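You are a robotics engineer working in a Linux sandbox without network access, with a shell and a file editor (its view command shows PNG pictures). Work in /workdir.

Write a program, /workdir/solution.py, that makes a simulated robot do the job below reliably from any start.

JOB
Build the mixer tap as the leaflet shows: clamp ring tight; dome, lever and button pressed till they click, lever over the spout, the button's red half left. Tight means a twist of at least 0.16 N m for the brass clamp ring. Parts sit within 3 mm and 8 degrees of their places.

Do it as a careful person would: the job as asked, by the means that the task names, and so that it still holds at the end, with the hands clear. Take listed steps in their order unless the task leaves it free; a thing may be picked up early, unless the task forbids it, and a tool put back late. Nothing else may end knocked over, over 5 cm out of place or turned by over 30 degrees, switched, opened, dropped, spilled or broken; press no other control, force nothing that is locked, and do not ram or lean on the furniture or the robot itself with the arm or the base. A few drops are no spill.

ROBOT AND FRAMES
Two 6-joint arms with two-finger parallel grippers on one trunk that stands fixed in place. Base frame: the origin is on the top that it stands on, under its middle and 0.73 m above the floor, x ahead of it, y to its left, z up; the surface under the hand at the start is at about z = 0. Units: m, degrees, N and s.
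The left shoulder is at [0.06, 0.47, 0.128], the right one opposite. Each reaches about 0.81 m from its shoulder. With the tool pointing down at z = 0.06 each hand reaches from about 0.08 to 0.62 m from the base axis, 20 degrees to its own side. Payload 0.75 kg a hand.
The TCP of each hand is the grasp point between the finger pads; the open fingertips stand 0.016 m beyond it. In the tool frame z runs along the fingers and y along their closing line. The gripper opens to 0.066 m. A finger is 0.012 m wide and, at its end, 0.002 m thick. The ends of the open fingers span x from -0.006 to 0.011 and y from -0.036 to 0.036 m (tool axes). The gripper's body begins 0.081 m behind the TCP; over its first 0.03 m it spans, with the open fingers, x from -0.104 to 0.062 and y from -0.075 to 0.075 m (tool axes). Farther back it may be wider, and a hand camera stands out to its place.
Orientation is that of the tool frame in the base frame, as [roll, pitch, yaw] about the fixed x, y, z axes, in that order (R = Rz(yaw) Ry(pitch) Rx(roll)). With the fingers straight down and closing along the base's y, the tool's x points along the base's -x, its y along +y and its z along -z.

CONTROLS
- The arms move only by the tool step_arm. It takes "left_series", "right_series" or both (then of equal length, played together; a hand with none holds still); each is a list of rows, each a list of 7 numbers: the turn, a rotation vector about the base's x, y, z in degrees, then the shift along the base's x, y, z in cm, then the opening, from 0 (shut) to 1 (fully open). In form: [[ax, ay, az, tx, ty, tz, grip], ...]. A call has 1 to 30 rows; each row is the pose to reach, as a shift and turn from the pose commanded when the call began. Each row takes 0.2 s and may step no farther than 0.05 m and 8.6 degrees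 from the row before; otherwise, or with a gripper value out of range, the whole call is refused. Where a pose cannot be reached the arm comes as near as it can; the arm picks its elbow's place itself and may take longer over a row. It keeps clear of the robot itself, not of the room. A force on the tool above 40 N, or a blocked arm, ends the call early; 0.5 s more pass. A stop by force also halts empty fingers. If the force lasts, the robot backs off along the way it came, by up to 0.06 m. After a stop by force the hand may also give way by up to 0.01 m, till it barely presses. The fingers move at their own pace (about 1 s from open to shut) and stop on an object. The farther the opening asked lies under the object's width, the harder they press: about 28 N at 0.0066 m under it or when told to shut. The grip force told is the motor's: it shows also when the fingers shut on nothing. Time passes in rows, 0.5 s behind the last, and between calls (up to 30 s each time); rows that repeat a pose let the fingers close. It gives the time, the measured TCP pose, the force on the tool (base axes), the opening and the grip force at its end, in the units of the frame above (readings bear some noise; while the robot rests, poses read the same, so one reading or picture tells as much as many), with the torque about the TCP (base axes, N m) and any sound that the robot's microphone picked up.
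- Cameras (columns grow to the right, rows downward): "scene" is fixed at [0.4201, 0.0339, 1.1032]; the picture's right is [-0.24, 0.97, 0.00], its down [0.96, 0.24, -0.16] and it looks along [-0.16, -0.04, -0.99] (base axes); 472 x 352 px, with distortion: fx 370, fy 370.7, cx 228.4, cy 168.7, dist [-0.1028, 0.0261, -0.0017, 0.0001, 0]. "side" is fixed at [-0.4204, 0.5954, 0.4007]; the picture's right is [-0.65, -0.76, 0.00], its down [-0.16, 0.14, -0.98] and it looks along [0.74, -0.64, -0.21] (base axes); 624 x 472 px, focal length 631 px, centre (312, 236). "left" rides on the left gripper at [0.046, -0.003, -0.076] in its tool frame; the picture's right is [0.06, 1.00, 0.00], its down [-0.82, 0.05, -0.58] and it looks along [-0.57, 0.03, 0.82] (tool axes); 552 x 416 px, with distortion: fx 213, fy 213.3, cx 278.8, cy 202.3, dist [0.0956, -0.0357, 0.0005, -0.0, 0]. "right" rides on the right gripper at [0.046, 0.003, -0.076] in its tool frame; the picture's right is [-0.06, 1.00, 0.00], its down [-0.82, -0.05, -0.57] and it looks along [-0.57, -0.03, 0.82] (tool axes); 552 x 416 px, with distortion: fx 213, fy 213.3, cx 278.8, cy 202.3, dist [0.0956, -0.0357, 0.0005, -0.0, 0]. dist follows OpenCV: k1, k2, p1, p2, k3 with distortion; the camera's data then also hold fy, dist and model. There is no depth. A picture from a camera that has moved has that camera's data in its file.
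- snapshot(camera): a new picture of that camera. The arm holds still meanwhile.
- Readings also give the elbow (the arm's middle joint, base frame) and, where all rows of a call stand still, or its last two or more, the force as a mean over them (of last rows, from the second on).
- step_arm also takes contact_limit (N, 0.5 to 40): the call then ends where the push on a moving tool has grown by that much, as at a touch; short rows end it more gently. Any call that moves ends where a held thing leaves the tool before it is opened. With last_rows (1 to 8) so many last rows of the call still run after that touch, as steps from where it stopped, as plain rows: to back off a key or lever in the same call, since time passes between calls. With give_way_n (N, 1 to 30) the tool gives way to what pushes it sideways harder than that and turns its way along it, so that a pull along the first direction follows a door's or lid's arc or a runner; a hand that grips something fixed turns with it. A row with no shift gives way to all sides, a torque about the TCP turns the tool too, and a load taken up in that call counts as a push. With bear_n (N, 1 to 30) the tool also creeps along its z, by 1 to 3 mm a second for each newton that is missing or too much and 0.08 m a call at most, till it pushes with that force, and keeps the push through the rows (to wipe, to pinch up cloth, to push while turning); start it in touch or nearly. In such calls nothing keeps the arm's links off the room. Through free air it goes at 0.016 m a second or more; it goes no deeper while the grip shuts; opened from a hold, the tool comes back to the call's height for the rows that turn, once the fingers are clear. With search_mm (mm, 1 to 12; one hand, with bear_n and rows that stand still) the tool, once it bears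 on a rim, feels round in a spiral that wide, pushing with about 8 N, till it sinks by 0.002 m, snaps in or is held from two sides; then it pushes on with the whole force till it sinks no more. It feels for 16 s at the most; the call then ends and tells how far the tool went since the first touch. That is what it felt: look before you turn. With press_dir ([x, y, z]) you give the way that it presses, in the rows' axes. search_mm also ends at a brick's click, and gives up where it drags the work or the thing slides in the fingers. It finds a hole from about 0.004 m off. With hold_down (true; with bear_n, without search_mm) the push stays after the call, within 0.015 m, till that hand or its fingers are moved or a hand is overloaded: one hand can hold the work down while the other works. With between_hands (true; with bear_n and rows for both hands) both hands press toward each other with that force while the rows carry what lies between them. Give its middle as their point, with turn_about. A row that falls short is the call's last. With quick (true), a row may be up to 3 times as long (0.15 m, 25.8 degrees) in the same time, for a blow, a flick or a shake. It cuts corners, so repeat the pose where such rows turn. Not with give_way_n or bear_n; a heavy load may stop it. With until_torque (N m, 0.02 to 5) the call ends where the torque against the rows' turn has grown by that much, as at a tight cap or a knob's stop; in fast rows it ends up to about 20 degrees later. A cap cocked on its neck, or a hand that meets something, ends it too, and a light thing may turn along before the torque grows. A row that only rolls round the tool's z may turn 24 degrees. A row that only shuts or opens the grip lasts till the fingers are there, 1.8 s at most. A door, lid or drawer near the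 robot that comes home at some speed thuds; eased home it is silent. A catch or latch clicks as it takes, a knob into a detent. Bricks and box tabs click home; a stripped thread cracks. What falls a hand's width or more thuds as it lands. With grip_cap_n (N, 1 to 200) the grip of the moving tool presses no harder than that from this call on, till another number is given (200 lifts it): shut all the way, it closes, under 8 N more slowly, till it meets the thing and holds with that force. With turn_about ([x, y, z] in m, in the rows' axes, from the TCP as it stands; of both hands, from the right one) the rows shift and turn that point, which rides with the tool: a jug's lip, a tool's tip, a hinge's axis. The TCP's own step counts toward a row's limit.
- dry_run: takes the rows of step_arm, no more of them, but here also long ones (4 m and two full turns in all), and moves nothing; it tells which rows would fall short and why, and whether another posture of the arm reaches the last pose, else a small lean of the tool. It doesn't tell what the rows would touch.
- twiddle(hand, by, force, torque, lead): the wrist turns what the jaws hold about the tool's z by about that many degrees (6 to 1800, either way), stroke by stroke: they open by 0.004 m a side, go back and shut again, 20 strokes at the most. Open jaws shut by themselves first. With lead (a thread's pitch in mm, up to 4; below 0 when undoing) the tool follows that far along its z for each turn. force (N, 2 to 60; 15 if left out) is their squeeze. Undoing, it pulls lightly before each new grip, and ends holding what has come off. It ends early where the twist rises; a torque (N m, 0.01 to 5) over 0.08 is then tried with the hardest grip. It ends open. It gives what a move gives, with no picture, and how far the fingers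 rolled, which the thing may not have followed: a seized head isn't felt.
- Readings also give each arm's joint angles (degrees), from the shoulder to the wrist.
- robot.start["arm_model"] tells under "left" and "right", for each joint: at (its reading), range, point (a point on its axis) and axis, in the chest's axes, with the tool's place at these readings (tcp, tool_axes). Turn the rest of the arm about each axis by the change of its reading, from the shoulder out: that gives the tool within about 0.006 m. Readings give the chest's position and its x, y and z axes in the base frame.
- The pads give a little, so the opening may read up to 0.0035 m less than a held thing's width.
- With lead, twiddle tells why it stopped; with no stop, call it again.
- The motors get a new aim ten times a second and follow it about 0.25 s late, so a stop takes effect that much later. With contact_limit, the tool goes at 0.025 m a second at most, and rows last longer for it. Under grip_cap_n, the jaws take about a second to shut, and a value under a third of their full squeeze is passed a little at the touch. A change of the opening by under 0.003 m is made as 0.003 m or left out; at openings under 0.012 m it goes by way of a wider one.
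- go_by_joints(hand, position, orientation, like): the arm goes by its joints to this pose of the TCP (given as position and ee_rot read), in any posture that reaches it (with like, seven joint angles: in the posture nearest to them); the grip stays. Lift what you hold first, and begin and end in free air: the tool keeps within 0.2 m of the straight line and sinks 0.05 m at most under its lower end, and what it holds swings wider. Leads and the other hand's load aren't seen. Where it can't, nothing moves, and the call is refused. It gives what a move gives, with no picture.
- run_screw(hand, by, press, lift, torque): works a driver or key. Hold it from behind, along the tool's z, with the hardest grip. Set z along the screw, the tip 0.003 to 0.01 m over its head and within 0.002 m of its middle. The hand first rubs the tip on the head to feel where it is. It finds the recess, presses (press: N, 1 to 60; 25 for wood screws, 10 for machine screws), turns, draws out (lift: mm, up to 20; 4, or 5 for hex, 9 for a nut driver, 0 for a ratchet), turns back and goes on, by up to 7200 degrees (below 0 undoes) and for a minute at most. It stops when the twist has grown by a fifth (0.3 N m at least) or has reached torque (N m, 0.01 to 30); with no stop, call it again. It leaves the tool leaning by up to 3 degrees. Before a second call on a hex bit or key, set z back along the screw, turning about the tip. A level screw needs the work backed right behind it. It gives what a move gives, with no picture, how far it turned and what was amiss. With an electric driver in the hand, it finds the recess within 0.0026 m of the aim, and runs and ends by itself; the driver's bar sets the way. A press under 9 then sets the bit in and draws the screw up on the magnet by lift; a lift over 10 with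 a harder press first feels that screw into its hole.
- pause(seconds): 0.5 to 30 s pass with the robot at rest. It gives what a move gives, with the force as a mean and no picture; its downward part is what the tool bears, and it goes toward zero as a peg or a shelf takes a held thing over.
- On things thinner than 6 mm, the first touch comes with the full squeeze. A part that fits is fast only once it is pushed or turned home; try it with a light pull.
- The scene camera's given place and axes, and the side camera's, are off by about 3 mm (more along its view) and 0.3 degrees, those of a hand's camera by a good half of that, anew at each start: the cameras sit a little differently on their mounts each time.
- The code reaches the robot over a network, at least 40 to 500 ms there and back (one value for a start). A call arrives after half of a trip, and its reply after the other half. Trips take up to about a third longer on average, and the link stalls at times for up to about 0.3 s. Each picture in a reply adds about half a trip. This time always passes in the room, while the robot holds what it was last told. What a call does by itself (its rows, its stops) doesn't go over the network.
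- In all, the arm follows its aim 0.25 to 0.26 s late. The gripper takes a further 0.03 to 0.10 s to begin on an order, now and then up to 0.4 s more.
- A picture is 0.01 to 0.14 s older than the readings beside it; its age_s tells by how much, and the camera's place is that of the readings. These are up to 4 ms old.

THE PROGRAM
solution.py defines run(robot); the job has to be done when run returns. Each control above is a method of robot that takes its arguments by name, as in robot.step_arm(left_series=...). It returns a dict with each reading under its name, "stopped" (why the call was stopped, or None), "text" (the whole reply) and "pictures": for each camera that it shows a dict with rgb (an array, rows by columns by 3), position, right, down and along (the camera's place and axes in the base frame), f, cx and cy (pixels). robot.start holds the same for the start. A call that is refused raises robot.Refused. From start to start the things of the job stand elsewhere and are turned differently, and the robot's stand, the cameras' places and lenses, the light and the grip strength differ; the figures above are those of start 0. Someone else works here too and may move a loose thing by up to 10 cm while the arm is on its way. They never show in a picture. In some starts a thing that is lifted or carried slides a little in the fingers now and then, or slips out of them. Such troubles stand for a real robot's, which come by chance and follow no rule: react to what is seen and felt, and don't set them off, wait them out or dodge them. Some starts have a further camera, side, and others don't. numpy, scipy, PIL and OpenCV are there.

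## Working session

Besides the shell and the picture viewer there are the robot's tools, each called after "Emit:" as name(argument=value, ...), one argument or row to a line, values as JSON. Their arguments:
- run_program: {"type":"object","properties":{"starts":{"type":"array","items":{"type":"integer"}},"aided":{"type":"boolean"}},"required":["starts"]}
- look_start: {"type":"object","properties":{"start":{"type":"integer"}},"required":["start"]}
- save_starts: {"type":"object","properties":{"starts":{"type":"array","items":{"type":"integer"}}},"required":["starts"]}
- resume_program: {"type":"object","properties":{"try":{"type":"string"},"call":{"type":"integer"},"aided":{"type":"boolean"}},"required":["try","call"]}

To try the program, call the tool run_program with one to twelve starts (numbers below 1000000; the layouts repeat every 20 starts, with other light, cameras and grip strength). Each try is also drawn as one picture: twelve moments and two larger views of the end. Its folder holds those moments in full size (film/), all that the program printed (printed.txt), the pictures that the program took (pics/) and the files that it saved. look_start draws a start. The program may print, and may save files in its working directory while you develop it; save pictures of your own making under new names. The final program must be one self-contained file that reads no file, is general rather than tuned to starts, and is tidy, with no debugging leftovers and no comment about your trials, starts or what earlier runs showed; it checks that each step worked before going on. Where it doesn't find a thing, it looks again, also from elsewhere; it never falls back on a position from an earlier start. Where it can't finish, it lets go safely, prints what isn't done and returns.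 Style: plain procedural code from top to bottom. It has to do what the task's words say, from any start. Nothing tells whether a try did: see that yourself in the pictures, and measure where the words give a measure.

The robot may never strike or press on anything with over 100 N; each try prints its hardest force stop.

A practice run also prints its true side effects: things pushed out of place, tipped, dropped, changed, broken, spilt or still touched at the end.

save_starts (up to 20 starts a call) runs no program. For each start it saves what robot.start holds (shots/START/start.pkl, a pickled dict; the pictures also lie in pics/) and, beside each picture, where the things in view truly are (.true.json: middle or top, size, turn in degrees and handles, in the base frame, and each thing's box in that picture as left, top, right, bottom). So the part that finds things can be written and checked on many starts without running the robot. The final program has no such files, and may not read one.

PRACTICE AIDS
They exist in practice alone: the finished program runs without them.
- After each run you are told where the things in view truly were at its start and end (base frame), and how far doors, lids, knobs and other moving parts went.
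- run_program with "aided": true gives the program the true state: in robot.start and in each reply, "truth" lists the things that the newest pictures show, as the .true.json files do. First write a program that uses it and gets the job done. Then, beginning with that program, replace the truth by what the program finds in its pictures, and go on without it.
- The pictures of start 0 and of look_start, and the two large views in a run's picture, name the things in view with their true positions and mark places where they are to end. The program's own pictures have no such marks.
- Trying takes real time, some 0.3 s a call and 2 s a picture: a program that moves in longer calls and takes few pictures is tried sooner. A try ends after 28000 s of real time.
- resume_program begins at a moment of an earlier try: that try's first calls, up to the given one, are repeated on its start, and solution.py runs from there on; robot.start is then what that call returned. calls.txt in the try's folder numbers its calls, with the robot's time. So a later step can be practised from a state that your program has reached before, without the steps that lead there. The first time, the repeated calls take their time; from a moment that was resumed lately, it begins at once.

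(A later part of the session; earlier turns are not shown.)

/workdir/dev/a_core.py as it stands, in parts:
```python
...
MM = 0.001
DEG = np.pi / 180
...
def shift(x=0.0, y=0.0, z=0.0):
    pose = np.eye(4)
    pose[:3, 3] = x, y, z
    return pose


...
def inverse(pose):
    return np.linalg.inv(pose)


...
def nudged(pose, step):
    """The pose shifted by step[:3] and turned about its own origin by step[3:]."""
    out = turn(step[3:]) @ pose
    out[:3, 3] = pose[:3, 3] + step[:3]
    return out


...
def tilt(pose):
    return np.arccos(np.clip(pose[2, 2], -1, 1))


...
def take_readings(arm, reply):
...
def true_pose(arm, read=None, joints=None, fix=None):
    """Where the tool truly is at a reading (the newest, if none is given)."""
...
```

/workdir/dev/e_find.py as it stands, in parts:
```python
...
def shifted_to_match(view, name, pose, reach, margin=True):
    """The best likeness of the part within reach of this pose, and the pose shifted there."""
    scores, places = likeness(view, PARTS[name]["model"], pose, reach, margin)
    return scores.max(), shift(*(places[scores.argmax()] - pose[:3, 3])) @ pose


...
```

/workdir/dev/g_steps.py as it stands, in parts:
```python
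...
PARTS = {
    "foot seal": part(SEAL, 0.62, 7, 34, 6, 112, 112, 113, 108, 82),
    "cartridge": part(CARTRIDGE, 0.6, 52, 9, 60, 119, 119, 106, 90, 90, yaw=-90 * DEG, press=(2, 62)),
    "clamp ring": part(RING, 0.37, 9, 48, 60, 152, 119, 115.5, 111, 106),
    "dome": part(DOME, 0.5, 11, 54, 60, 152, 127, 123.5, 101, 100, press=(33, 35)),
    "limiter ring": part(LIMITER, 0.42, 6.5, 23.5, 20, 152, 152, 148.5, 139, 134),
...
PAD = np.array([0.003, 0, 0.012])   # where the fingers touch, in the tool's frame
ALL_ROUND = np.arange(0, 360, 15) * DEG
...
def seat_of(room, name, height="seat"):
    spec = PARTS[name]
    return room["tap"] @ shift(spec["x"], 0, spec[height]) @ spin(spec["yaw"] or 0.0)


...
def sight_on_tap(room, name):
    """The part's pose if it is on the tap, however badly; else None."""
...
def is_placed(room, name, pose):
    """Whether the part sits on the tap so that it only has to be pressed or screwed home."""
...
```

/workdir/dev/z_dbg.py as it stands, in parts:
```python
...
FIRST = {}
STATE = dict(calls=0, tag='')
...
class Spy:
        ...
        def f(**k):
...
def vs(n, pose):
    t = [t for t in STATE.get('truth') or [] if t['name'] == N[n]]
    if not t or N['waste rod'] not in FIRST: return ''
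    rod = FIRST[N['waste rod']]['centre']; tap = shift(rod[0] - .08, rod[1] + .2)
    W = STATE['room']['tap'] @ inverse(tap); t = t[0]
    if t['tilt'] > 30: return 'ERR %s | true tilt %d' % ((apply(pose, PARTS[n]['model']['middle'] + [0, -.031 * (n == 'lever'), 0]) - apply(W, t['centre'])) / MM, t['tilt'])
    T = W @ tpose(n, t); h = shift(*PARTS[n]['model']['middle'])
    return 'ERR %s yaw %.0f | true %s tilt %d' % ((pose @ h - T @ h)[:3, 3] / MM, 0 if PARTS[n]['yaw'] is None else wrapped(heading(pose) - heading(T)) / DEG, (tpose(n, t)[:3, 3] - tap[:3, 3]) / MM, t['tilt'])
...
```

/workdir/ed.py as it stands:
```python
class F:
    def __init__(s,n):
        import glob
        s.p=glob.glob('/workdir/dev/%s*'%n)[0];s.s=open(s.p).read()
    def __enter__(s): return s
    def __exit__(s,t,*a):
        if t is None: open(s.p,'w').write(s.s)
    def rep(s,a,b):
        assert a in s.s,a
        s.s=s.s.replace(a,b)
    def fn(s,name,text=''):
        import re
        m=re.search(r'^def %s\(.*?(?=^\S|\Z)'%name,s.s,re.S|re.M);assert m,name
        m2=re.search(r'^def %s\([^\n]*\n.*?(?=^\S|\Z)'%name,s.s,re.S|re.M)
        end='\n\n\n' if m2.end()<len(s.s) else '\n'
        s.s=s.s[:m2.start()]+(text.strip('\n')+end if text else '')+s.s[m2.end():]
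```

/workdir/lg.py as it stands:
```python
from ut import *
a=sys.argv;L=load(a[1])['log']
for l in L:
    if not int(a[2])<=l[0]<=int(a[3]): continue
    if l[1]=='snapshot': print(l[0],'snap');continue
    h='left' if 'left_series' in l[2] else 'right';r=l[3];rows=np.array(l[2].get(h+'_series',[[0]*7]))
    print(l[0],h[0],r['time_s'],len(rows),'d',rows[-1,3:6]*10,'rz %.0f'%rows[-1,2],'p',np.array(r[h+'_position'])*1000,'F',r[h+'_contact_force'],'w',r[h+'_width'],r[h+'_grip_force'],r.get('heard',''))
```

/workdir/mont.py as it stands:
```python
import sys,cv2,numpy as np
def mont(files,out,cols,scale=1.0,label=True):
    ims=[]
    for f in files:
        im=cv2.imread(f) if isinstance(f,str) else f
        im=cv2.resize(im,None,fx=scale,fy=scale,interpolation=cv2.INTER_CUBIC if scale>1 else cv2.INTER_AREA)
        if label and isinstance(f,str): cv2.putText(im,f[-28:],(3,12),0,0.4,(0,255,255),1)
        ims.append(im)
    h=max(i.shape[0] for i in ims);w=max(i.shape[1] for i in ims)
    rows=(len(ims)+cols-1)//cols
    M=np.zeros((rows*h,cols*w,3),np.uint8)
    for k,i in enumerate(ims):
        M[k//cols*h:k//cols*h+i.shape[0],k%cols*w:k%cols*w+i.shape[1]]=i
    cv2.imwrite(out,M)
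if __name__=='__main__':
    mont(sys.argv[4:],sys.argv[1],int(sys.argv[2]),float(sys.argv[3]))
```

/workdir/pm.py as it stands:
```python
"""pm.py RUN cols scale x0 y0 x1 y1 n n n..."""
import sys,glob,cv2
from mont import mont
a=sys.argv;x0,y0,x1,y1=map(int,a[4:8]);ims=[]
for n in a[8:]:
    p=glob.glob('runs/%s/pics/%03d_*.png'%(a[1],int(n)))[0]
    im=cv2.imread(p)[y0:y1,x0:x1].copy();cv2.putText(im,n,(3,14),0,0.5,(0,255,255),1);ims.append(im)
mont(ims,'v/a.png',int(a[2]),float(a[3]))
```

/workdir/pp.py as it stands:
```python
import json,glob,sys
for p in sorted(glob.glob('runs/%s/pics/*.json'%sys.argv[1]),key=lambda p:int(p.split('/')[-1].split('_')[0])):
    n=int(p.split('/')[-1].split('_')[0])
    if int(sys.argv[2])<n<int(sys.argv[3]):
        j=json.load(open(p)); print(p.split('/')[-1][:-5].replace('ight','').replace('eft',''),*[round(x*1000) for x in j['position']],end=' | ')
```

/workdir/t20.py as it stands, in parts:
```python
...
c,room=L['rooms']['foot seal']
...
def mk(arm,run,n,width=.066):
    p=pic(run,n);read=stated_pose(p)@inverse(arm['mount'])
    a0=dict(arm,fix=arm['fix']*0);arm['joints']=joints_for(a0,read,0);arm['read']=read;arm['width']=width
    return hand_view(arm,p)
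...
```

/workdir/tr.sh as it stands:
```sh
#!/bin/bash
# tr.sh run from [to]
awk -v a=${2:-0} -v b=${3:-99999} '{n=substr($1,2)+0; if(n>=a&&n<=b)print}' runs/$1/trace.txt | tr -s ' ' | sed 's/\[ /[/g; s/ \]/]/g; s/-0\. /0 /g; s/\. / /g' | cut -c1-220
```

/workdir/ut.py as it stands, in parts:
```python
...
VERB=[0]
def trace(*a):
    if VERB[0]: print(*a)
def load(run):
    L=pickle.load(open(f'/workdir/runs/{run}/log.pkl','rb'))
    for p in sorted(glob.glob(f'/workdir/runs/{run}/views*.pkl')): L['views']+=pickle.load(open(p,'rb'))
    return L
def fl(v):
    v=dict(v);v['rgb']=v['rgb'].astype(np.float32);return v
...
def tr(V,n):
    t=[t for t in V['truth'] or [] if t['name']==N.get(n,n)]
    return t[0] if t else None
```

View /workdir/v/a.png

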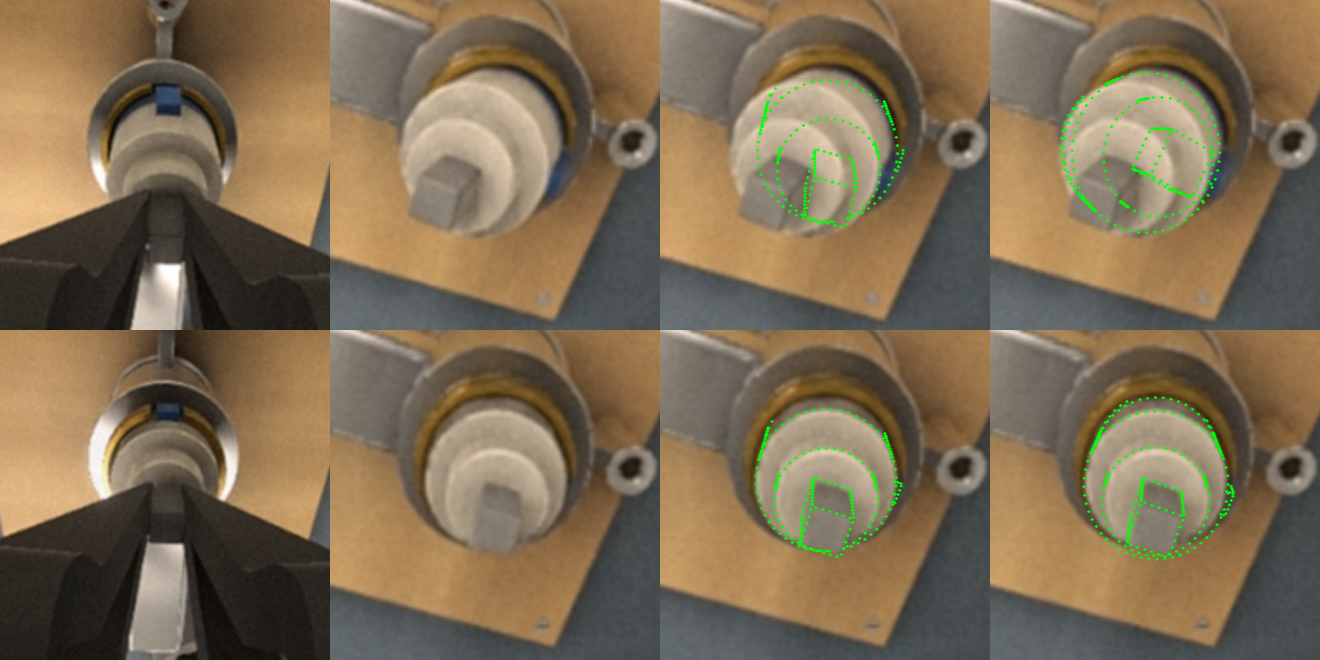

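```bash
cd /workdir && cat > t22.py <<'E'
import glob,re,collections
S=collections.defaultdict(list)
for p in sorted(glob.glob('runs/0[23]*/trace.txt')):
    if int(p[5:8])<27: continue
    tag=''
    for l in open(p):
        if 'STEP' in l: tag=' '.join(l.split()[2:])
        if 'on tap' in l and tag!='waste rod':
            x=[float(t) for t in re.findall(r'-?\d+\.?\d*',l)]
            if len(x)<17: continue
            good=max(map(abs,x[9:12]))<3.5
            S[tag,good].append((x[2],x[1],p[5:-10].replace('_start',':'),int(x[0])))
for k in sorted(S):
    v=sorted(S[k])
    if k[1]: print(k,len(v),'median',v[len(v)//2][0],'lowest',[(a,b) for a,b,*_ in v[:7]])
    else: print(k,len(v),v[-6:])
E
python3 t22.py; cat > t23.py <<'E'
from ut import *
for d in sorted(glob.glob('runs/03[357]_*')):
    L=pickle.load(open(d+'/log.pkl','rb'))
    if 'clamp ring' not in L['rooms']: continue
    c0=L['rooms']['cartridge'][0];c1,room=L['rooms']['clamp ring'];out=[]
    for c,n,k,r in L['log']:
        if c0<c<c1 and n=='step_arm':
            arm=room['arms']['right_series' in k];take_readings(arm,r)
            p=(inverse(room['tap'])@true_pose(arm)@shift(*PAD))[:3,3]/MM
            if arm['width']<.012 and np.hypot(*p[:2])<30 and p[2]<176: out.append((*p,arm['push']))
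    o=np.array(out);k=np.hypot(o[:,0],o[:,1]).argmax()
    print(d[5:],len(o),'maxF %.0f at %.0f'%(o[:,3].max(),o[o[:,3].argmax(),2]-52),'max aside',o[k]-[0,0,52,0], 'F at z', *['%.0f'%o[(o[:,2]-52<=z)&(o[:,2]-52>z-5),3].max(initial=0) for z in range(120,90,-5)])
E
python3 t23.py
```

```text
('button', True) 43 median 0.754 lowest [(0.545, 0.841), (0.571, 0.821), (0.619, 0.811), (0.646, 0.849), (0.673, 0.796), (0.69, 0.804), (0.69, 0.816)]
('cartridge', False) 2 [(0.507, 0.0183, '028:135', 199), (0.515, 0.0948, '028:135', 199)]
('cartridge', True) 36 median 0.825 lowest [(0.644, 0.796), (0.669, 0.779), (0.699, 0.674), (0.723, 0.818), (0.744, 0.795), (0.761, 0.798), (0.761, 0.834)]
('clamp ring', True) 36 median 0.667 lowest [(0.349, 0.62), (0.588, 0.616), (0.602, 0.613), (0.608, 0.636), (0.612, 0.598), (0.616, 0.613), (0.619, 0.661)]
('dome', True) 36 median 0.686 lowest [(0.603, 0.569), (0.605, 0.58), (0.623, 0.539), (0.644, 0.465), (0.644, 0.696), (0.647, 0.827), (0.648, 0.691)]
('foot seal', False) 1 [(0.451, 0.779, '037:225', 69)]
('foot seal', True) 35 median 0.607 lowest [(0.375, 0.839), (0.385, 0.882), (0.393, 0.78), (0.403, 0.862), (0.45, 0.92), (0.471, 0.8), (0.475, 0.721)]
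('lever', True) 37 median 0.651 lowest [(0.57, 0.658), (0.573, 0.653), (0.589, 0.61), (0.603, 0.561), (0.619, 0.626), (0.632, 0.629), (0.636, 0.596)]
('limiter ring', False) 10 [(0.641, 0.796, '033:148', 305), (0.65, 0.767, '035:166', 330), (0.65, 0.768, '033:135', 408), (0.667, 0.762, '035:168', 323), (0.684, 0.852, '037:223', 304), (0.777, 0.901, '033:135', 362)]
('limiter ring', True) 28 median 0.551 lowest [(0.342, 0.581), (0.409, 0.673), (0.431, 0.668), (0.457, 0.671), (0.461, 0.68), (0.462, 0.798), (0.474, 0.665)]
033_start124 20 maxF 30 at 89 max aside [  1.9   1.6 117.3   5. ] F at z 5 22 26 20 0 19
033_start126 21 maxF 33 at 87 max aside [ -2.9  -0.8 120.2   0.7] F at z 5 11 25 0 0 15
033_start135 24 maxF 28 at 89 max aside [  0.3  -2.3 118.4   0.1] F at z 4 0 18 0 12 12
033_start141 17 maxF 29 at 89 max aside [  2.3  -1.7 118.6   4.5] F at z 4 0 16 11 11 0
033_start147 53 maxF 33 at 109 max aside [ -3.2   0.3 123.9  -1. ] F at z 15 19 33 17 17 30
033_start148 22 maxF 38 at 87 max aside [  2.8  -2.3 117.1   4.5] F at z 12 15 28 0 0 20
033_start149 24 maxF 34 at 87 max aside [ -0.4  -2.  106.   24.8] F at z 6 0 26 0 0 21
033_start151 64 maxF 34 at 111 max aside [  0.1   3.4 123.4  -1.4] F at z 15 34 22 22 23 30
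033_start152 16 maxF 29 at 90 max aside [ 0.2  3.3 92.8 16. ] F at z 4 21 22 0 0 16
033_start154 34 maxF 30 at 89 max aside [ -1.9   5.7 111.   -4.3] F at z 16 28 16 20 0 18
033_start156 24 maxF 32 at 88 max aside [-1.   4.9 90.7 17.4] F at z 18 15 26 0 0 17
033_start157 22 maxF 28 at 91 max aside [  1.4  -2.7 120.3   5.4] F at z 13 18 0 14 18 28
035_start160 23 maxF 31 at 88 max aside [-0.8  1.6 94.  13.5] F at z 3 6 18 13 0 14
035_start163 24 maxF 33 at 90 max aside [  0.4   1.8 123.9   0. ] F at z 16 16 22 23 23 33
035_start166 17 maxF 28 at 89 max aside [  0.7  -3.5 120.   -0.1] F at z 19 0 14 0 15 0
035_start168 28 maxF 28 at 88 max aside [  1.3   1.4 122.3   0.2] F at z 7 15 19 22 22 22
035_start169 17 maxF 32 at 88 max aside [ 0.6  0.7 99.3 13.1] F at z 6 0 15 16 15 13
035_start170 24 maxF 30 at 88 max aside [-1.1  3.7 95.6 19.2] F at z 19 0 26 0 19 0
035_start171 25 maxF 31 at 88 max aside [  1.2  -2.8 116.7   7.5] F at z 8 13 27 0 0 15
035_start173 22 maxF 32 at 88 max aside [  2.9  -0.2 116.9   2. ] F at z 5 0 23 0 0 18
035_start175 20 maxF 28 at 92 max aside [  0.5   2.3 103.4  19.4] F at z 13 22 19 19 20 28
035_start178 19 maxF 29 at 93 max aside [  0.4  -2.4 123.2   1.3] F at z 0 24 0 0 14 29
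035_start179 40 maxF 29 at 110 max aside [  1.3  -2.9 118.9   1.9] F at z 16 29 21 20 20 28
035_start189 30 maxF 31 at 87 max aside [  1.8   1.1 117.   -0.9] F at z 5 16 19 16 16 17
037_start222 46 maxF 30 at 107 max aside [  1.1  -3.5 122.7  -0.4] F at z 8 2 30 17 17 17
037_start223 28 maxF 32 at 90 max aside [  0.3  -2.4 118.4   4. ] F at z 5 10 14 14 14 28
037_start225 25 maxF 30 at 87 max aside [-0.   3.4 93.2 19.5] F at z 3 8 16 20 20 20
```

```bash
cd /workdir && python3 pp.py 036_start225 140 330; echo; awk 'NR>120&&NR<290{printf "%s:%.1f%s ", $1, $2-p, ($4=="snapshot"?"S":"")} {p=$2}' runs/036_start225/calls.txt; echo; cat runs/036_start225/printed.txt
```

```text
148_l 333 64 222 | 154_l 296 78 249 | 156_scene -88 191 1142 | 158_l 108 186 208 | 160_l 85 98 135 | 163_l 85 97 115 | 166_l 85 96 88 | 169_l 85 94 132 | 173_l 307 54 261 | 176_l 308 51 212 | 184_l 307 50 205 | 190_l 306 51 213 | 201_l 307 50 206 | 206_l 306 51 211 | 219_l 308 50 206 | 225_l 307 51 212 | 238_l 306 51 202 | 244_l 301 68 233 | 294_r 152 -275 214 | 296_r 171 -242 169 | 298_r 168 -243 146 | 302_r 168 -242 107 | 305_r 168 -242 152 | 309_r 346 29 274 | 314_r 346 26 233 | 321_r 347 27 226 | 324_r 346 26 231 | 
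121:0.9 122:1.5 123:1.4 124:0.2S 125:1.5 126:1.8 127:1.4 128:1.5 129:0.2S 130:5.9 131:0.2S 132:5.4 133:0.2S 134:5.1 135:0.3S 136:1.3 137:0.2S 138:1.3 139:1.1 140:0.3S 141:2.4 142:1.6 143:0.2S 144:2.2 145:3.3 146:0.3S 147:1.2 148:1.7 149:0.2S 150:1.4 151:1.0 152:1.1 153:1.2 154:1.1 155:1.1 156:1.2 157:0.2S 158:1.6 159:0.9 160:0.9 161:0.9 162:0.2S 163:1.5 164:1.1 165:1.0 166:0.9 167:0.9 168:1.0 169:0.9 170:1.0 171:1.3 172:1.1 173:0.3S 174:1.5 175:0.9 176:1.0 177:0.2S 178:1.4 179:0.9 180:0.9 181:1.0 182:0.9 183:1.0 184:0.9 185:1.0 186:1.1 187:1.2 188:1.1 189:1.1 190:0.2S 191:1.8 192:0.9 193:1.0 194:1.0 195:0.2S 196:1.4 197:0.9 198:1.0 199:0.9 200:0.9 201:1.1 202:1.2 203:1.1 204:1.1 205:1.2 206:1.1 207:0.3S 208:1.5 209:1.0 210:1.6 211:2.2 212:1.2 213:0.2S 214:4.2 215:1.8 216:0.9 217:1.2 218:1.0 219:0.9 220:1.5 221:6.6 222:1.3 223:6.5 224:1.2 225:1.5 226:6.6 227:1.7 228:6.5 229:1.4 230:1.1 231:1.6 232:6.6 233:1.7 234:6.5 235:0.9 236:1.0 237:1.0 238:1.5 239:6.5 240:2.0 241:6.6 242:1.1 243:1.5 244:6.9 245:1.2 246:1.1 247:1.2 248:1.1 249:1.1 250:1.1 251:1.2 252:1.1 253:1.4 254:1.5 255:6.1 256:3.5 257:0.3S 258:3.0 259:0.3S 260:1.5 261:0.2S 262:1.6 263:1.1 264:1.0 265:0.2S 266:2.1 267:1.5 268:0.3S 269:2.2 270:4.9 271:0.2S 272:1.2 273:1.6 274:0.9 275:0.9 276:0.2S 277:1.4 278:1.2 279:1.1 280:1.2 281:1.2 282:1.1 283:0.2S 284:1.6 285:0.9 286:0.2S 287:1.2 288:1.2 289:0.9 
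clamp ring: stopped in row 1 (left hand): the force on the tool passed its limit at 40 N (the readings are from after the stop); the commanded pose is now the measured one
The tap is built.
```

```bash
cd /workdir && cat > t24.py <<'E'
from ut import *
for d in sorted(glob.glob('runs/%s_*'%sys.argv[1])):
    L=pickle.load(open(d+'/log.pkl','rb'))['log']
    for i,(c,n,k,r) in enumerate(L):
        if 'until_torque' in k and r['stopped']:
            h='left' if 'left_series' in k else 'right';out=[]
            for c,n,k,r in L[i:i+9]:
                if k[h+'_series'][-1][6]>0: break
                out.append('%.2f/%.0f/%.0f'%(r[h+'_torque'][2],np.linalg.norm(r[h+'_contact_force']),r[h+'_grip_force']))
            print(d[5:],'force' in L[i][3]['stopped'],*out)
E
python3 t24.py '03[357]'; grep -h "passed its limit" runs/0[23]*/trace.txt | grep ">>" | wc -l;  grep "passed its limit" runs/0[23]*/trace.txt | grep -v ">>" | cut -c1-140
```

```text
033_start124 False -0.22/0/32 0.06/3/32 0.24/1/32 0.28/3/33 0.31/4/33 0.28/2/32 0.31/2/33 0.33/3/32 0.37/1/32
033_start126 False -0.29/3/32 -0.04/3/32 0.27/4/32 0.30/4/32 0.34/5/31 0.29/3/31 0.34/3/31 0.43/2/31
033_start135 False -0.30/2/31 -0.04/1/32 0.25/2/32 0.31/3/31 0.35/6/31 0.32/4/31 0.33/5/31 0.44/6/32
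033_start141 False -0.29/2/30 0.06/1/29 0.25/2/29 0.24/2/29 0.29/3/28 0.31/3/29 0.31/5/28 0.33/2/28 0.26/3/28
033_start147 False -0.29/5/33 -0.14/5/32 0.19/4/32 0.32/4/32 0.34/4/33 0.29/3/32 0.33/4/33 0.43/2/32
033_start148 False -0.30/1/32 0.03/2/32 0.28/3/33 0.30/2/32 0.29/2/33 0.31/4/33 0.30/4/32 0.32/2/32 0.46/2/32
033_start149 False -0.31/1/26 -0.04/1/26 0.21/6/26 0.29/4/26 0.30/4/26 0.31/6/26 0.49/6/26
033_start151 False -0.31/2/32 0.00/1/32 0.17/1/32 0.30/1/32 0.29/1/32 0.37/2/32
033_start152 False -0.23/2/29 0.08/2/29 0.25/1/29 0.29/1/29 0.31/2/29 0.33/1/29 0.32/3/29 0.31/3/29 0.42/1/29
033_start154 False -0.24/2/32 0.05/4/33 0.25/2/33 0.29/4/33 0.31/2/32 0.36/1/32 0.40/2/33
033_start156 False -0.25/1/32 0.07/1/32 0.21/1/32 0.31/3/32 0.31/1/32 0.31/1/31 0.32/2/32 0.34/2/32 0.35/1/32
033_start157 False -0.28/2/33 -0.08/0/32 0.26/2/32 0.30/2/32 0.34/2/32 0.34/8/32 0.37/2/32
035_start160 False -0.23/6/32 0.06/6/32 0.23/5/32 0.30/8/32 0.31/8/32 0.29/9/32 0.33/4/32 0.34/4/32 0.40/1/32
035_start163 False -0.26/1/25 -0.01/1/25 0.21/1/25 0.29/1/25 0.33/1/26 0.36/0/25 0.31/1/25 0.34/2/26 0.50/2/26
035_start166 False -0.26/3/27 -0.03/1/26 0.28/1/26 0.29/1/26 0.33/0/26 0.30/1/26 0.33/1/26 0.39/1/26
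035_start168 False -0.25/1/30 0.10/3/30 0.25/1/30 0.30/1/30 0.32/3/29 0.28/1/31 0.34/5/30 0.34/3/30 0.40/2/30
035_start169 False -0.28/1/28 -0.15/1/28 0.22/7/28 0.29/1/28 0.32/2/29 0.32/4/28 0.33/1/28 0.39/2/28
035_start170 False -0.27/1/25 -0.04/1/25 0.20/1/25 0.31/0/25 0.32/1/25 0.31/2/25 0.31/2/25 0.38/2/25
035_start171 False -0.27/2/32 -0.06/1/32 0.25/2/32 0.25/2/32 0.31/2/32 0.31/2/32 0.34/5/32 0.32/4/32 0.48/2/32
035_start173 False -0.30/4/30 -0.10/3/31 0.21/1/30 0.29/3/31 0.32/2/30 0.38/3/30
035_start175 False -0.19/3/33 0.03/3/33 0.20/2/33 0.27/6/33 0.25/3/33 0.30/6/33 0.35/4/33 0.32/3/33 0.34/4/33
035_start178 False -0.33/3/33 0.01/2/34 0.32/1/33 0.32/2/33 0.33/2/33 0.32/2/33 0.46/2/33
035_start179 False -0.28/2/31 -0.05/1/31 0.28/0/31 0.32/4/32 0.35/6/31 0.30/6/32 0.32/6/32 0.33/6/31 0.48/3/31
035_start189 False -0.24/4/33 0.04/5/32 0.25/2/32 0.31/7/32 0.27/6/33 0.33/2/33 0.31/4/32 0.36/5/32 0.49/5/33
037_start222 False -0.28/5/33 -0.02/5/32 0.19/5/32 0.29/1/33 0.29/2/33 0.31/3/32 0.34/3/33 0.45/4/32
037_start223 False -0.25/1/25 0.02/2/25 0.29/2/26 0.28/1/26 0.27/2/25 0.29/2/26 0.28/1/26 0.33/2/25 0.42/3/25
037_start225 False -0.31/3/31 -0.05/4/32 0.30/2/31 0.27/1/31 0.36/1/32 0.35/3/31 0.38/6/32
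14
runs/033_start149/trace.txt:[386] SETBACK limiter ring stopped in row 4 (right hand): the force on the tool passed its limit at 40 N (the re
runs/033_start149/trace.txt:[419] SETBACK limiter ring stopped in row 2 (right hand): the force on the tool passed its limit at 62 N (the re
runs/033_start151/trace.txt:[425] SETBACK lever stopped in row 2 (left hand): the force on the tool passed its limit at 40 N (the readings a
runs/035_start189/trace.txt:[186] SETBACK clamp ring stopped in row 2 (left hand): the force on the tool passed its limit at 40 N (the readi
```

```bash
cd /workdir && cat > t25.py <<'E'
from ut import *
for d in sys.argv[1:]:
    L=pickle.load(open('runs/'+d+'/log.pkl','rb'))['log'];print(d)
    for i,(c,n,k,r) in enumerate(L):
        if 'until_torque' in k:
            h='left' if 'left_series' in k else 'right';out=[]
            for c,n,k,r in L[i-1:i+11]:
                if n=='step_arm': out.append('%.2f@%.1f'%(r[h+'_torque'][2],r[h+'_joint angles'][6]))
                if n!='step_arm' or k[h+'_series'][-1][6]>0: break
            print('  ',*out)
E
python3 t25.py 033_start141 035_start163 035_start175 037_start225; grep -h "passed its limit" runs/0[23]*/trace.txt | grep ">>" | cut -c1-130 | head -20
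```

```text
033_start141
   -0.02@119.5 0.03@-107.8 -0.01@-108.2
   -0.03@120.1 -0.01@-107.2 -0.01@-108.0
   0.01@120.1 0.05@-107.7 0.02@-107.8
   0.00@120.3 0.05@-107.3 -0.01@-107.8
   0.00@120.2 -0.29@-51.9 0.06@-51.9 0.25@-52.1 0.24@-54.6 0.29@-56.4 0.31@-58.2 0.31@-60.3 0.33@-62.3 0.26@-64.3 0.01@-66.2
035_start163
   0.02@121.1 0.08@-106.9 0.01@-106.9
   0.01@120.6 0.05@-106.6 -0.02@-107.5
   -0.03@121.2 0.06@-106.3 0.03@-106.5
   0.01@121.2 0.07@-106.2 0.04@-106.9
   0.00@120.5 -0.26@-44.1 -0.01@-44.1 0.21@-44.2 0.29@-45.6 0.33@-47.5 0.36@-49.4 0.31@-51.3 0.34@-53.6 0.50@-54.2 0.04@-57.4
035_start175
   0.02@117.9 0.06@-109.7 -0.01@-110.3
   -0.01@118.5 0.06@-108.9 0.02@-109.6
   0.00@117.8 0.00@-109.0 0.02@-109.8
   -0.03@118.5 0.12@-108.6 0.02@-109.3
   -0.05@118.5 -0.19@-39.8 0.03@-39.5 0.20@-40.5 0.27@-42.4 0.25@-44.4 0.30@-46.3 0.35@-48.3 0.32@-50.0 0.34@-51.9 0.02@-54.1
037_start225
   -0.02@118.1 0.03@-109.6 0.00@-109.6
   -0.04@117.6 0.00@-110.4 0.01@-110.5
   0.00@117.9 0.00@-109.6 0.00@-109.7
   -0.02@118.0 0.04@-109.2 -0.01@-109.3
   -0.01@117.9 0.02@-110.1 0.01@-110.1
   -0.06@118.1 0.05@-109.1 0.00@-109.3
   -0.03@117.7 -0.31@-54.1 -0.05@-54.0 0.30@-54.1 0.27@-55.7 0.36@-57.4 0.35@-59.2 0.38@-60.9 0.03@-63.7
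[16]    >> step_arm  stopped in row 6 (left hand): the force on the tool passed its limit at 40 N (the readings are from after the
[320]    >> step_arm  stopped in row 4 (left hand): the force on the tool passed its limit at 53 N (the readings are from after th
[325]    >> step_arm  stopped in row 10 (left hand): the force on the tool passed its limit at 40 N (the readings are from after t
[326]    >> step_arm  stopped in row 11 (right hand): the force on the tool passed its limit at 91 N (the readings are from after 
[332]    >> step_arm  stopped in row 5 (left hand): the force on the tool passed its limit at 48 N (the readings are from after th
[338]    >> step_arm  stopped in row 9 (left hand): the force on the tool passed its limit at 75 N (the readings are from after th
[396]    >> step_arm  stopped in row 4 (right hand): the force on the tool passed its limit at 63 N (the readings are from after t
[397]    >> step_arm  stopped in row 3 (right hand): the force on the tool passed its limit at 51 N (the readings are from after t
[424]    >> step_arm  stopped in row 3 (right hand): the force on the tool passed its limit at 62 N (the readings are from after t
[427]    >> step_arm  stopped in row 4 (right hand): the force on the tool passed its limit at 58 N (the readings are from after t
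[386]    >> step_arm  stopped in row 4 (right hand): the force on the tool passed its limit at 40 N (the readings are from after t
[419]    >> step_arm  stopped in row 2 (right hand): the force on the tool passed its limit at 62 N (the readings are from after t
[425]    >> step_arm  heard: snap | stopped in row 2 (left hand): the force on the tool passed its limit at 40 N (the readings are
[186]    >> step_arm  stopped in row 2 (left hand): the force on the tool passed its limit at 40 N (the readings are from after th
```

```bash
cd /workdir && grep -c "passed its limit" runs/0[23]*/trace.txt | grep -v ":0"; ./tr.sh 033_start149 365 425 | grep -v "sight\|inspect"| cut -c1-160; grep "stroke" runs/037_start225/trace.txt; ./tr.sh 037_start225 150 235 | grep "dip\|on tap\|sunk"
```

```text
runs/025_start81/trace.txt:1
runs/028_start126/trace.txt:9
runs/033_start149/trace.txt:4
runs/033_start151/trace.txt:2
runs/035_start189/trace.txt:2
[367] >> step_arm heard: snap
[368] pressed 0.1002 1
[369] STEP limiter ring
[371] lead 0.326 [86.5 22.2 0.]
[371] plan right 0.807 lean 0.0 yaws None 135.0
[375] plan right 0.709 lean 10.0 yaws None 91.1
[375] plan right 4.22 lean 10.0 yaws -28.9 -179.0
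[386] >> step_arm stopped in row 4 (right hand): the force on the tool passed its limit at 40 N (the readings are from after the stop); the commanded pose is no
[386] SETBACK limiter ring stopped in row 4 (right hand): the force on the tool passed its limit at 40 N (the readings are from after the stop); the commanded p
[388] plan right 0.297 lean 9.98 yaws None 30.2
[395] plan right 0.0003 lean 0.0 yaws None 15.0
[399] lead 0.325 [85 20.7 0.]
[399] plan right 0.85 lean 18.0 yaws None 120.0
[401] plan right 0.709 lean 10.0 yaws None 91.1
[401] noplan
[401] noplan
[401] noplan
[401] noplan
[401] SETBACK limiter ring no hand can get at it
[402] plan right 0.575 lean 18.0 yaws None -165.0
[404] plan right 0.709 lean 10.0 yaws None 91.1
[404] plan right 4.29 lean 10.0 yaws -28.9 -179.0
[417] SETBACK limiter ring it is not in the fingers
[419] >> step_arm stopped in row 2 (right hand): the force on the tool passed its limit at 62 N (the readings are from after the stop); the commanded pose is no
[419] SETBACK limiter ring stopped in row 2 (right hand): the force on the tool passed its limit at 62 N (the readings are from after the stop); the commanded p
[422] plan left 1.2 lean 18.0 yaws None -75.0
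[175] stroke 228.0 0.0
[182] stroke 228.0 0.0
[191] stroke 227.0 0.0
[196] stroke 227.0 0.0
[203] stroke 228.0 0.0
[213] stroke 227.0 0.0
[225] stroke 179.0 0.38
[157] dip 0.1139 1.6
[158] sunk 0.114
[163] on tap 0.62 0.349 [-1.2 -0.7 7.4 -0.2 0 0.] ERR [-1.3 3.4 -2.6] yaw 0 | true [0 -4 116.] tilt 22
```

```bash
cd /workdir && ./tr.sh 037_start225 0 165 | grep -v "sight\|inspect\|plan\|survey"| cut -c1-160; python3 lg.py 037_start225 149 176
```

```text
[3] tap 1.4 207
[3] tap 1.22 115
[3] tap 0.663 70
[3] leaflet 1.79 [491.9 83.4] 4.5
[16] calibrated 6 [0.5 -6.9] -0.612
[30] calibrated 6 [-5.8 3.] 0.533
[30] leaflet 1.76 [491 95.4] 4.5
[33] STEP foot seal
[52] held 0.481 [-0.3 -0.9 -0.8 0.2 0.1 0.] ERR [-1.1 0.7 -0.2] yaw 0 | true [109 377 45.] tilt 0
[54] held 0.459 [0.4 -0.9 -0.9 0.3 0.4 0.] ERR [0.1 -0.3 0.8] yaw 0 | true [1 -1 133.] tilt 1
[56] held 0.496 [0.4 -0.9 -0.9 0.7 0.5 0.] ERR [0.2 -0.5 0.7] yaw 0 | true [0 1 119.] tilt 0
[64] held 0.723 [2.3 -3.6 -3.6 -14.7 -9.1 -0.3] ERR [1 -1.8 -2.2] yaw 0 | true [2 -2 107.5] tilt 14
[64] dip 0.1054 2.1
[65] sunk 0.1055
[69] on tap 0.779 0.451 [-0.5 0.5 27.6 -0.2 -0.1 0.] ERR [-1.5 1.5 4.1] yaw 0 | true [1 -1 105.5] tilt 17
[69] STEP cartridge
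[73] lug 0.699 0.0971 ERR [-0.9 0.4 0.] yaw 6 | true [77.9 164 0.] tilt 0
[87] held 0.641 [1.1 -0.8 3.6 0 -0.5 -0.] ERR [-0.8 0 1.4] yaw -0 | true [77.9 165 42.] tilt 0
[90] held 0.701 [0.2 0.3 0.4 1 -0.6 0.] ERR [-0.4 -0.1 2.7] yaw -0 | true [-4.5 -2 142.] tilt 0
[92] held 0.687 [0.2 0.1 -0.1 0.4 -0.4 -0.] ERR [0.3 0 1.8] yaw -1 | true [0.5 1 121.5] tilt 1
[116] held 0.505 [-0.2 -1.7 -0.3 -1.3 0 -0.] ERR [-0.4 -0.1 1.3] yaw 0 | true [0.5 1 90.5] tilt 2
[116] dip 0.0915 -3.8
[117] sunk 0.0915
[121] on tap 0.779 0.669 [0 0.1 1 -0.2 -0.2 1.2] ERR [0.5 -0.8 0.] yaw 2 | true [-0.5 1 91.] tilt 3
[121] STEP clamp ring
[123] lead 0.342 [124.9 124.7 0.]
[138] held 0.692 [-0.2 0.2 0.6 -1.3 -0.3 -0.] ERR [-0.2 -0.6 1.3] yaw 0 | true [-203 122 43.] tilt 0
[141] held 0.769 [0.2 -0.6 0.8 0.7 0.3 -0.] ERR [0 -0.4 0.7] yaw 0 | true [1 0 174.5] tilt 1
[144] held 0.736 [0.1 -0.4 0.6 0.9 0.3 -0.] ERR [-0.3 -0.7 0.4] yaw 0 | true [-1 1 123.] tilt 0
[144] guide 0.403 [-1 1.2] ERR [-0.5 0.4 -1.] yaw 2 | true [-0.5 1 91.] tilt 3
[157] held 0.699 [-0.1 -0.5 0.7 0.5 -0.4 -0.] ERR [-0.5 -0.2 0.7] yaw 0 | true [-1 1 113.5] tilt 1
[157] dip 0.1139 1.6
[158] sunk 0.114
[163] on tap 0.62 0.349 [-1.2 -0.7 7.4 -0.2 0 0.] ERR [-1.3 3.4 -2.6] yaw 0 | true [0 -4 116.] tilt 22
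149 l 239.3 1 d [-0.3 -2.1  0.4] rz 0 p [334.6  11.4 141.1] F [0.6, -0.6, 0.5] w 0.0469 31.8 
150 l 240.3 1 d [-0.2 -0.1  0. ] rz -0 p [334.   10.3 141.3] F [0.6, -0.1, 0.5] w 0.0469 31.2 
151 l 241.2 1 d [ 1.3  1.9 -0.3] rz -0 p [334.9  11.6 140.4] F [0.4, 1.9, 0.2] w 0.0469 32.1 
152 l 242.4 2 d [-1.5 -0.2 12.3] rz 0 p [333.8  12.3 140.2] F [-0.9, 0.1, -1.9] w 0.0469 31.7 
153 l 244.7 8 d [  0.3  -0.6 -14.2] rz 0 p [333.7  11.6 137.9] F [-1.5, 3.3, -2.0] w 0.0469 31.4 
154 l 245.9 2 d [ 0.  -0.1 -2.7] rz -0 p [333.9  11.3 137.6] F [0.4, -0.9, 0.8] w 0.0469 31.9 
155 l 247.0 2 d [ 0.  -0.1 -2. ] rz -0 p [333.9  11.2 135.9] F [0.7, 1.4, 0.1] w 0.0469 31.5 
156 l 247.9 1 d [ 0. -0. -1.] rz 0 p [334.1  11.  134.4] F [0.0, 0.2, 1.6] w 0.0469 31.9 
157 snap
158 l 249.7 3 d [0.4 0.7 4.2] rz -0 p [333.8  11.5 134.5] F [-1.9, 3.7, -1.1] w 0.0469 31.7 
159 l 251.5 2 d [0. 0. 0.] rz 0 p [333.7  11.5 135. ] F [-0.9, -0.2, -0.9] w 0.0588 0.1 
160 l 253.0 4 d [ 0.1  1.  39. ] rz 0 p [334.6  11.6 165.8] F [-1.1, 1.0, -1.5] w 0.0588 0.0 
161 l 254.6 1 d [ 0.7 -1.1 -5.8] rz 0 p [335.   11.9 170.8] F [-2.3, 3.7, -1.1] w 0.0658 0.0 
162 l 259.5 21 d [-3.8  1.6  5. ] rz -162 p [332.3  10.1 162.4] F [3.2, -4.4, 1.3] w 0.0658 0.0 
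163 snap
164 l 263.9 16 d [ 7.1 -5.3  8.8] rz 119 p [338.9   6.3 184.6] F [-2.4, 4.6, -1.1] w 0.0658 0.1 
165 l 265.7 5 d [ -3.4   0.4 -55.1] rz -0 p [334.8   6.3 132.8] F [-1.4, 0.2, 0.6] w 0.0658 0.0 
166 l 266.7 1 d [ 4.1 -0.7 -0.1] rz -0 p [337.6   6.7 130.3] F [0.3, -1.8, 0.8] w 0.0658 0.1 
167 l 267.6 1 d [-0.4 -2.2  0. ] rz -0 p [338.1   5.4 129.2] F [1.3, -2.1, 1.3] w 0.0658 0.0 
168 l 268.7 2 d [-1.2  0.8 13.9] rz -0 p [337.4   4.7 133.9] F [-1.1, 2.3, -1.1] w 0.0658 0.0 
169 l 269.9 2 d [ -1.    1.7 -13.4] rz -0 p [335.6   6.1 129.7] F [-0.8, 0.8, 0.0] w 0.0658 0.0 
170 l 271.1 2 d [ 2.4 -1.3 13.7] rz 0 p [336.8   5.2 129.1] F [3.8, -6.0, 0.9] w 0.0658 0.1 
171 l 272.0 1 d [-0.5  0.9  1.8] rz -0 p [336.7   5.4 129.4] F [4.3, -5.7, 0.5] w 0.0658 0.0 
172 l 272.9 1 d [-0.   0.1  1.5] rz -0 p [336.4   5.6 129.7] F [0.5, -0.8, -1.7] w 0.0658 0.0 
173 l 273.9 1 d [0.2 0.2 1.3] rz -0 p [337.1   6.3 132. ] F [3.1, -4.6, 0.0] w 0.0658 0.0 
174 l 275.4 2 d [0. 0. 0.] rz 0 p [337.9   6.  132.8] F [4.2, -7.0, 1.3] w 0.0483 32.2 
175 l 282.0 29 d [-0.1 -0.1  0. ] rz 132 p [334.3   4.4 133.7] F [3.3, -6.8, 0.3] w 0.0479 30.9 
176 l 283.9 2 d [0. 0. 0.] rz 0 p [333.8   4.2 133.7] F [0.3, -1.3, 0.6] w 0.0661 0.0 
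```

```bash
cd /workdir && cat > /tmp/e1.py <<'E'
from ed import F
with F('g_') as f:
    f.fn('perches','''
def perches(room, view, name):
    """Guesses at how the part may sit cocked on the tap, or half way in."""
    model = PARTS[name]["model"]
    for height, lean in (("gate", 0), ("gate", 18 * DEG), ("gate", 36 * DEG), ("inside", 12 * DEG)):
        middle = seat_of(room, name, height) @ shift(*model["middle"])
        for way in ALL_ROUND[::3] if lean else [0]:
            step = [0, 0, -0.5 * np.sin(lean) * model["walls"][0, 0], lean * np.cos(way), lean * np.sin(way), 0]
            pose = nudged(middle, np.array(step)) @ shift(*-model["middle"])
            yield shifted_to_match(view, name, pose, 0.014, margin=False)[1]
''')
    f.rep('''    for guesses, enough in ((straight, 0.27), (perches(room, view, name), 0.48)):
''','''    beyond_doubt = 0.27 if name == "foot seal" else 0.55
    for guesses, edges, colours in ((straight, beyond_doubt, 0.37), (perches(room, view, name), 0.48, 0.58),
                                    (straight, 0.27, 0.37)):
''')
    f.rep("if share > enough and shown > enough + 0.1:","if share > edges and shown > colours:")
E
PYTHONPATH=. python3 /tmp/e1.py; cat > t26.py <<'E'
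from t20 import *
import ut,re,time
def test(room,name,v,arm):
    ut.look_at=lambda *a,**k:(v,arm)
    return sight_on_tap(room,name)
if len(sys.argv)==1:
    VERB[0]=1
    run='036_start223';arm=copy.deepcopy(room['arms'][0])
    test(room,'cartridge',mk(arm,run,141),arm)
else:
  for d in sorted(glob.glob('runs/%s'%sys.argv[1])):
    L=load(d[5:]);calls={int(l.split()[0][1:-1]) for l in open(d+'/trace.txt') if 'on tap' in l};out=[]
    ut.FIRST={}
    for V in L['views']:
        for t in V['truth'] or []: ut.FIRST.setdefault(t['name'],t)
    for V in L['views']:
        if V['call'] in calls and V['tag']!='waste rod':
            names=list(PARTS);room=L['rooms'][V['tag']][1];ut.STATE.update(room=room,truth=V['truth']);VERB[0]=len(sys.argv)>2
            arm=V['arm'];arm['tap']=room['tap'];n=V['tag']
            p=test(room,n,fl(V['view']),arm);t=tr(V,n)
            if p is None or not is_placed(room,n,p) or t and t['tilt']>8: print(d[5:],V['call'],n,None if p is None else (is_placed(room,n,p),round(tilt(p)/DEG),vs(n,p)),t and t['centre'])
E
python3 t26.py; python3 t26.py 037_start225 v
```

```text
on tap 0.8563839118637725 0.44878048780487806 [ 0.4 -0.3  1.  -0.4  0.4  3.2] 
on tap 0.8765458651678357 0.8452380952380952 [  1.4  -0.2  15.2  -0.7 -12.9  -0.1] 
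on tap 0.7786946047473867 0.45112781954887216 [-0.5  0.5 27.6 -0.2 -0.1  0. ] ERR [-1.5  1.5  4.1] yaw 0 | true [  1.   -1.  105.5] tilt 17
037_start225 69 foot seal (np.True_, 0, 'ERR [-1.5  1.5  4.1] yaw 0 | true [  1.   -1.  105.5] tilt 17') [0.336, -0.001, 0.11]
on tap 0.7789989845822282 0.6687116564417178 [ 0.   0.1  1.  -0.2 -0.2  1.2] ERR [ 0.5 -0.8  0. ] yaw 2 | true [-0.5  1.  91. ] tilt 3
on tap 0.6204934883701584 0.3488372093023256 [-1.2 -0.7  7.4 -0.2  0.   0. ] ERR [-1.3  3.4 -2.6] yaw 0 | true [  0.  -4. 116.] tilt 22
on tap 0.7280969970915483 0.7987804878048781 [ 0.3 -0.3 11.6 20.8 -3.2  0.3] ERR [-0.3  0.2  1. ] yaw 0 | true [  0.  -4. 116.] tilt 22
037_start225 163 clamp ring (np.False_, 21, 'ERR [-0.3  0.2  1. ] yaw 0 | true [  0.  -4. 116.] tilt 22') [0.335, -0.004, 0.126]
on tap 0.8202395102267016 0.683982683982684 [-0.2 -0.3  2.9  0.1  0.1 -0. ] ERR [-0.2 -0.3  1.9] yaw 0 | true [  0.   0. 101.] tilt 0
on tap 0.6734605216254753 0.40869565217391307 [-0.6  0.4 -0.5 -0.5 -0.   0. ] ERR [ 0.4 -0.6 -0.5] yaw 0 | true [ -1.   1. 134.] tilt 1
on tap 0.6734605216254753 0.40869565217391307 [-0.6  0.4 -0.5 -0.5 -0.   0. ] ERR [ 0.4 -0.6 -0.5] yaw 0 | true [ -1.   1. 134.] tilt 1
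on tap 0.6734605216254753 0.40869565217391307 [-0.6  0.4 -0.5 -0.5 -0.   0. ] ERR [ 0.4 -0.6 -0.5] yaw 0 | true [ -1.   1. 134.] tilt 1
on tap 0.9390027524535933 0.6902654867256637 [ 0.4  0.5  2.5 -0.2 -0.4 -5. ] ERR [ 0.4 -0.3  1. ] yaw -1 | true [ -0.1   0.8 136.5] tilt 1
on tap 0.8761916007496656 0.7982456140350878 [ 0.6  0.5  1.8 -0.6  0.2  0.7] ERR [ 0.6 -0.4 -0.2] yaw 1 | true [  0.   1. 161.] tilt 0
```

```bash
cd /workdir && python3 pp.py 036_start225 0 150; echo; python3 pp.py 036_start225 325 900; echo; awk 'NR<121||NR>289{printf "%s%.0f%s ", (NR%20?"":"["$1"]"), $2-p, ($4=="snapshot"?"S":"")} {p=$2}' runs/036_start225/calls.txt | sed 's/0S/S/g'; (python3 t26.py '03[35]_*' > /tmp/o1.txt 2>&1 &) 
```

```text
004_scene -88 191 1142 | 005_r 284 -442 343 | 008_r 311 -100 318 | 010_r 263 -74 241 | 013_r 369 -65 251 | 015_r 380 -12 274 | 018_r 314 -148 240 | 020_r 288 -21 246 | 021_l 283 439 342 | 026_l 311 109 316 | 028_l 262 76 248 | 031_l 370 67 249 | 033_l 377 16 273 | 036_l 314 151 235 | 038_l 290 26 248 | 042_r 365 -228 256 | 046_l 381 397 200 | 049_l 462 439 128 | 051_l 461 437 100 | 059_l 461 436 85 | 063_l 465 436 131 | 066_l 304 53 222 | 073_l 308 54 207 | 084_l 309 52 197 | 090_l 307 56 193 | 096_l 201 218 280 | 098_l 424 126 199 | 101_l 358 384 287 | 103_l 358 138 230 | 106_l 387 269 178 | 108_l 371 207 183 | 112_l 372 209 154 | 118_l 374 209 133 | 121_l 373 210 172 | 125_l 336 63 276 | 127_l 337 63 253 | 148_l 333 64 222 | 
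341_r 349 28 220 | 352_r 298 -65 237 | 357_r 303 -55 226 | 378_l 161 318 203 | 380_l 190 290 144 | 384_l 187 289 118 | 389_l 188 288 104 | 392_l 190 288 150 | 395_l 340 -21 279 | 402_l 341 -23 258 | 415_l 343 -27 250 | 419_l 340 -23 257 | 434_l 342 -27 247 | 441_l 302 61 248 | 444_r 409 -390 212 | 447_r 478 -345 162 | 450_r 477 -344 138 | 456_r 477 -343 101 | 459_r 478 -344 144 | 463_r 361 12 277 | 468_r 365 15 252 | 479_r 368 15 244 | 487_r 297 -65 263 | 491_r 304 -55 254 | 505_scene -88 191 1142 | 507_r 255 -204 200 | 509_r 275 -117 149 | 512_r 274 -121 121 | 518_r 274 -121 104 | 521_r 274 -123 146 | 524_r 344 26 290 | 529_r 347 30 271 | 539_r 348 30 264 | 544_r 300 -62 278 | 548_r 304 -52 262 | 561_r 362 -228 247 | 564_r 351 -181 199 | 567_r 351 -180 176 | 571_r 351 -178 158 | 578_r 350 -180 206 | 580_r 315 4 242 | 584_r 316 4 221 | 594_r 315 5 209 | 600_r 403 -27 248 | 
4 2 S 1S 5 S 2 S 3 S 2 S 3 S 3 S S 6 5 [20]S 2 S 3 S 2 S 3 S 3 S 24 4 S 4 2 S 5 S 2 [40]S 1 1 1 1 1 1 S 3 2 S 5 S 1 1 1 1 1 S 1 [60]1 1 1 1 1 1 1 1 S 2 6 1 1 S 2 1 1 3 S 4 [80]S 9 S 3 S 5 S 2 S 2 1 1 S 1 1 1 1 S 2 2 [100]S 2 2 S 1 S 1 1 2 1 2 1 1 1 1 2 2 2 2 1 [120]1 1 1 1 1 1 1 1 1 1 1 [300]1 1 S 1 1 2 1 2 1 1 2 1 5 S 2 1 1 S 1 1 [320]1 1 1 1 1 1 1 1 2 1 1 1 1 2 1 6 3 S 3 S [340]2 1 1 S 1 1 1 1 S 2 2 S 2 4 S 2 1 1 1 1 [360]S 1 1 1 1 1 1 1 1 2 1 1 1 S 2 1 1 S 1 1 [380]1 1 1 1 1 1 1 1 1 2 1 S 2 1 1 1 1 5 S 6 [400]3 S 11 S 2 1 S 2 1 1 1 1 S 2 2 S 2 7 2 S [420]2 2 1 1 S 1 2 1 1 1 1 1 1 1 S 2 1 1 1 2 [440]5 1 S 2 1 1 S 1 1 1 1 1 2 1 1 1 1 1 6 S [460]7 S 4 S 2 1 S 1 1 1 1 1 S 2 2 S 2 2 S 1 [480]1 1 1 S 1 1 2 1 1 1 1 1 S 2 1 1 5 S 2 1 [500]1 S 2 1 1 1 2 1 1 2 1 1 1 3 S 3 S 2 1 S [520]1 1 1 S 2 2 1 1 1 1 S 3 S 1 1 1 S 2 1 1 [540]1 1 1 1 1 1 S 1 2 1 1 3 S 2 1 5 
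```

```bash
cd /workdir && sed -n 66,83p runs/036_start225/calls.txt | tr '\n' ';'; python3 pm.py 036_start225 3 0.75 0 0 552 416 73 84 90 96 98 101
```

```text
66 126.2 s step_arm;67 127.1 s step_arm;68 127.3 s snapshot;69 128.8 s step_arm;70 134.8 s step_arm;71 136.1 s step_arm;72 137.3 s step_arm;73 137.5 s snapshot;74 139.1 s step_arm;75 140.4 s step_arm;76 141.8 s step_arm;77 144.8 s step_arm;78 145.1 s snapshot;79 149.1 s step_arm;80 149.4 s snapshot;81 158.3 s step_arm;82 158.5 s snapshot;83 161.9 s step_arm;
```

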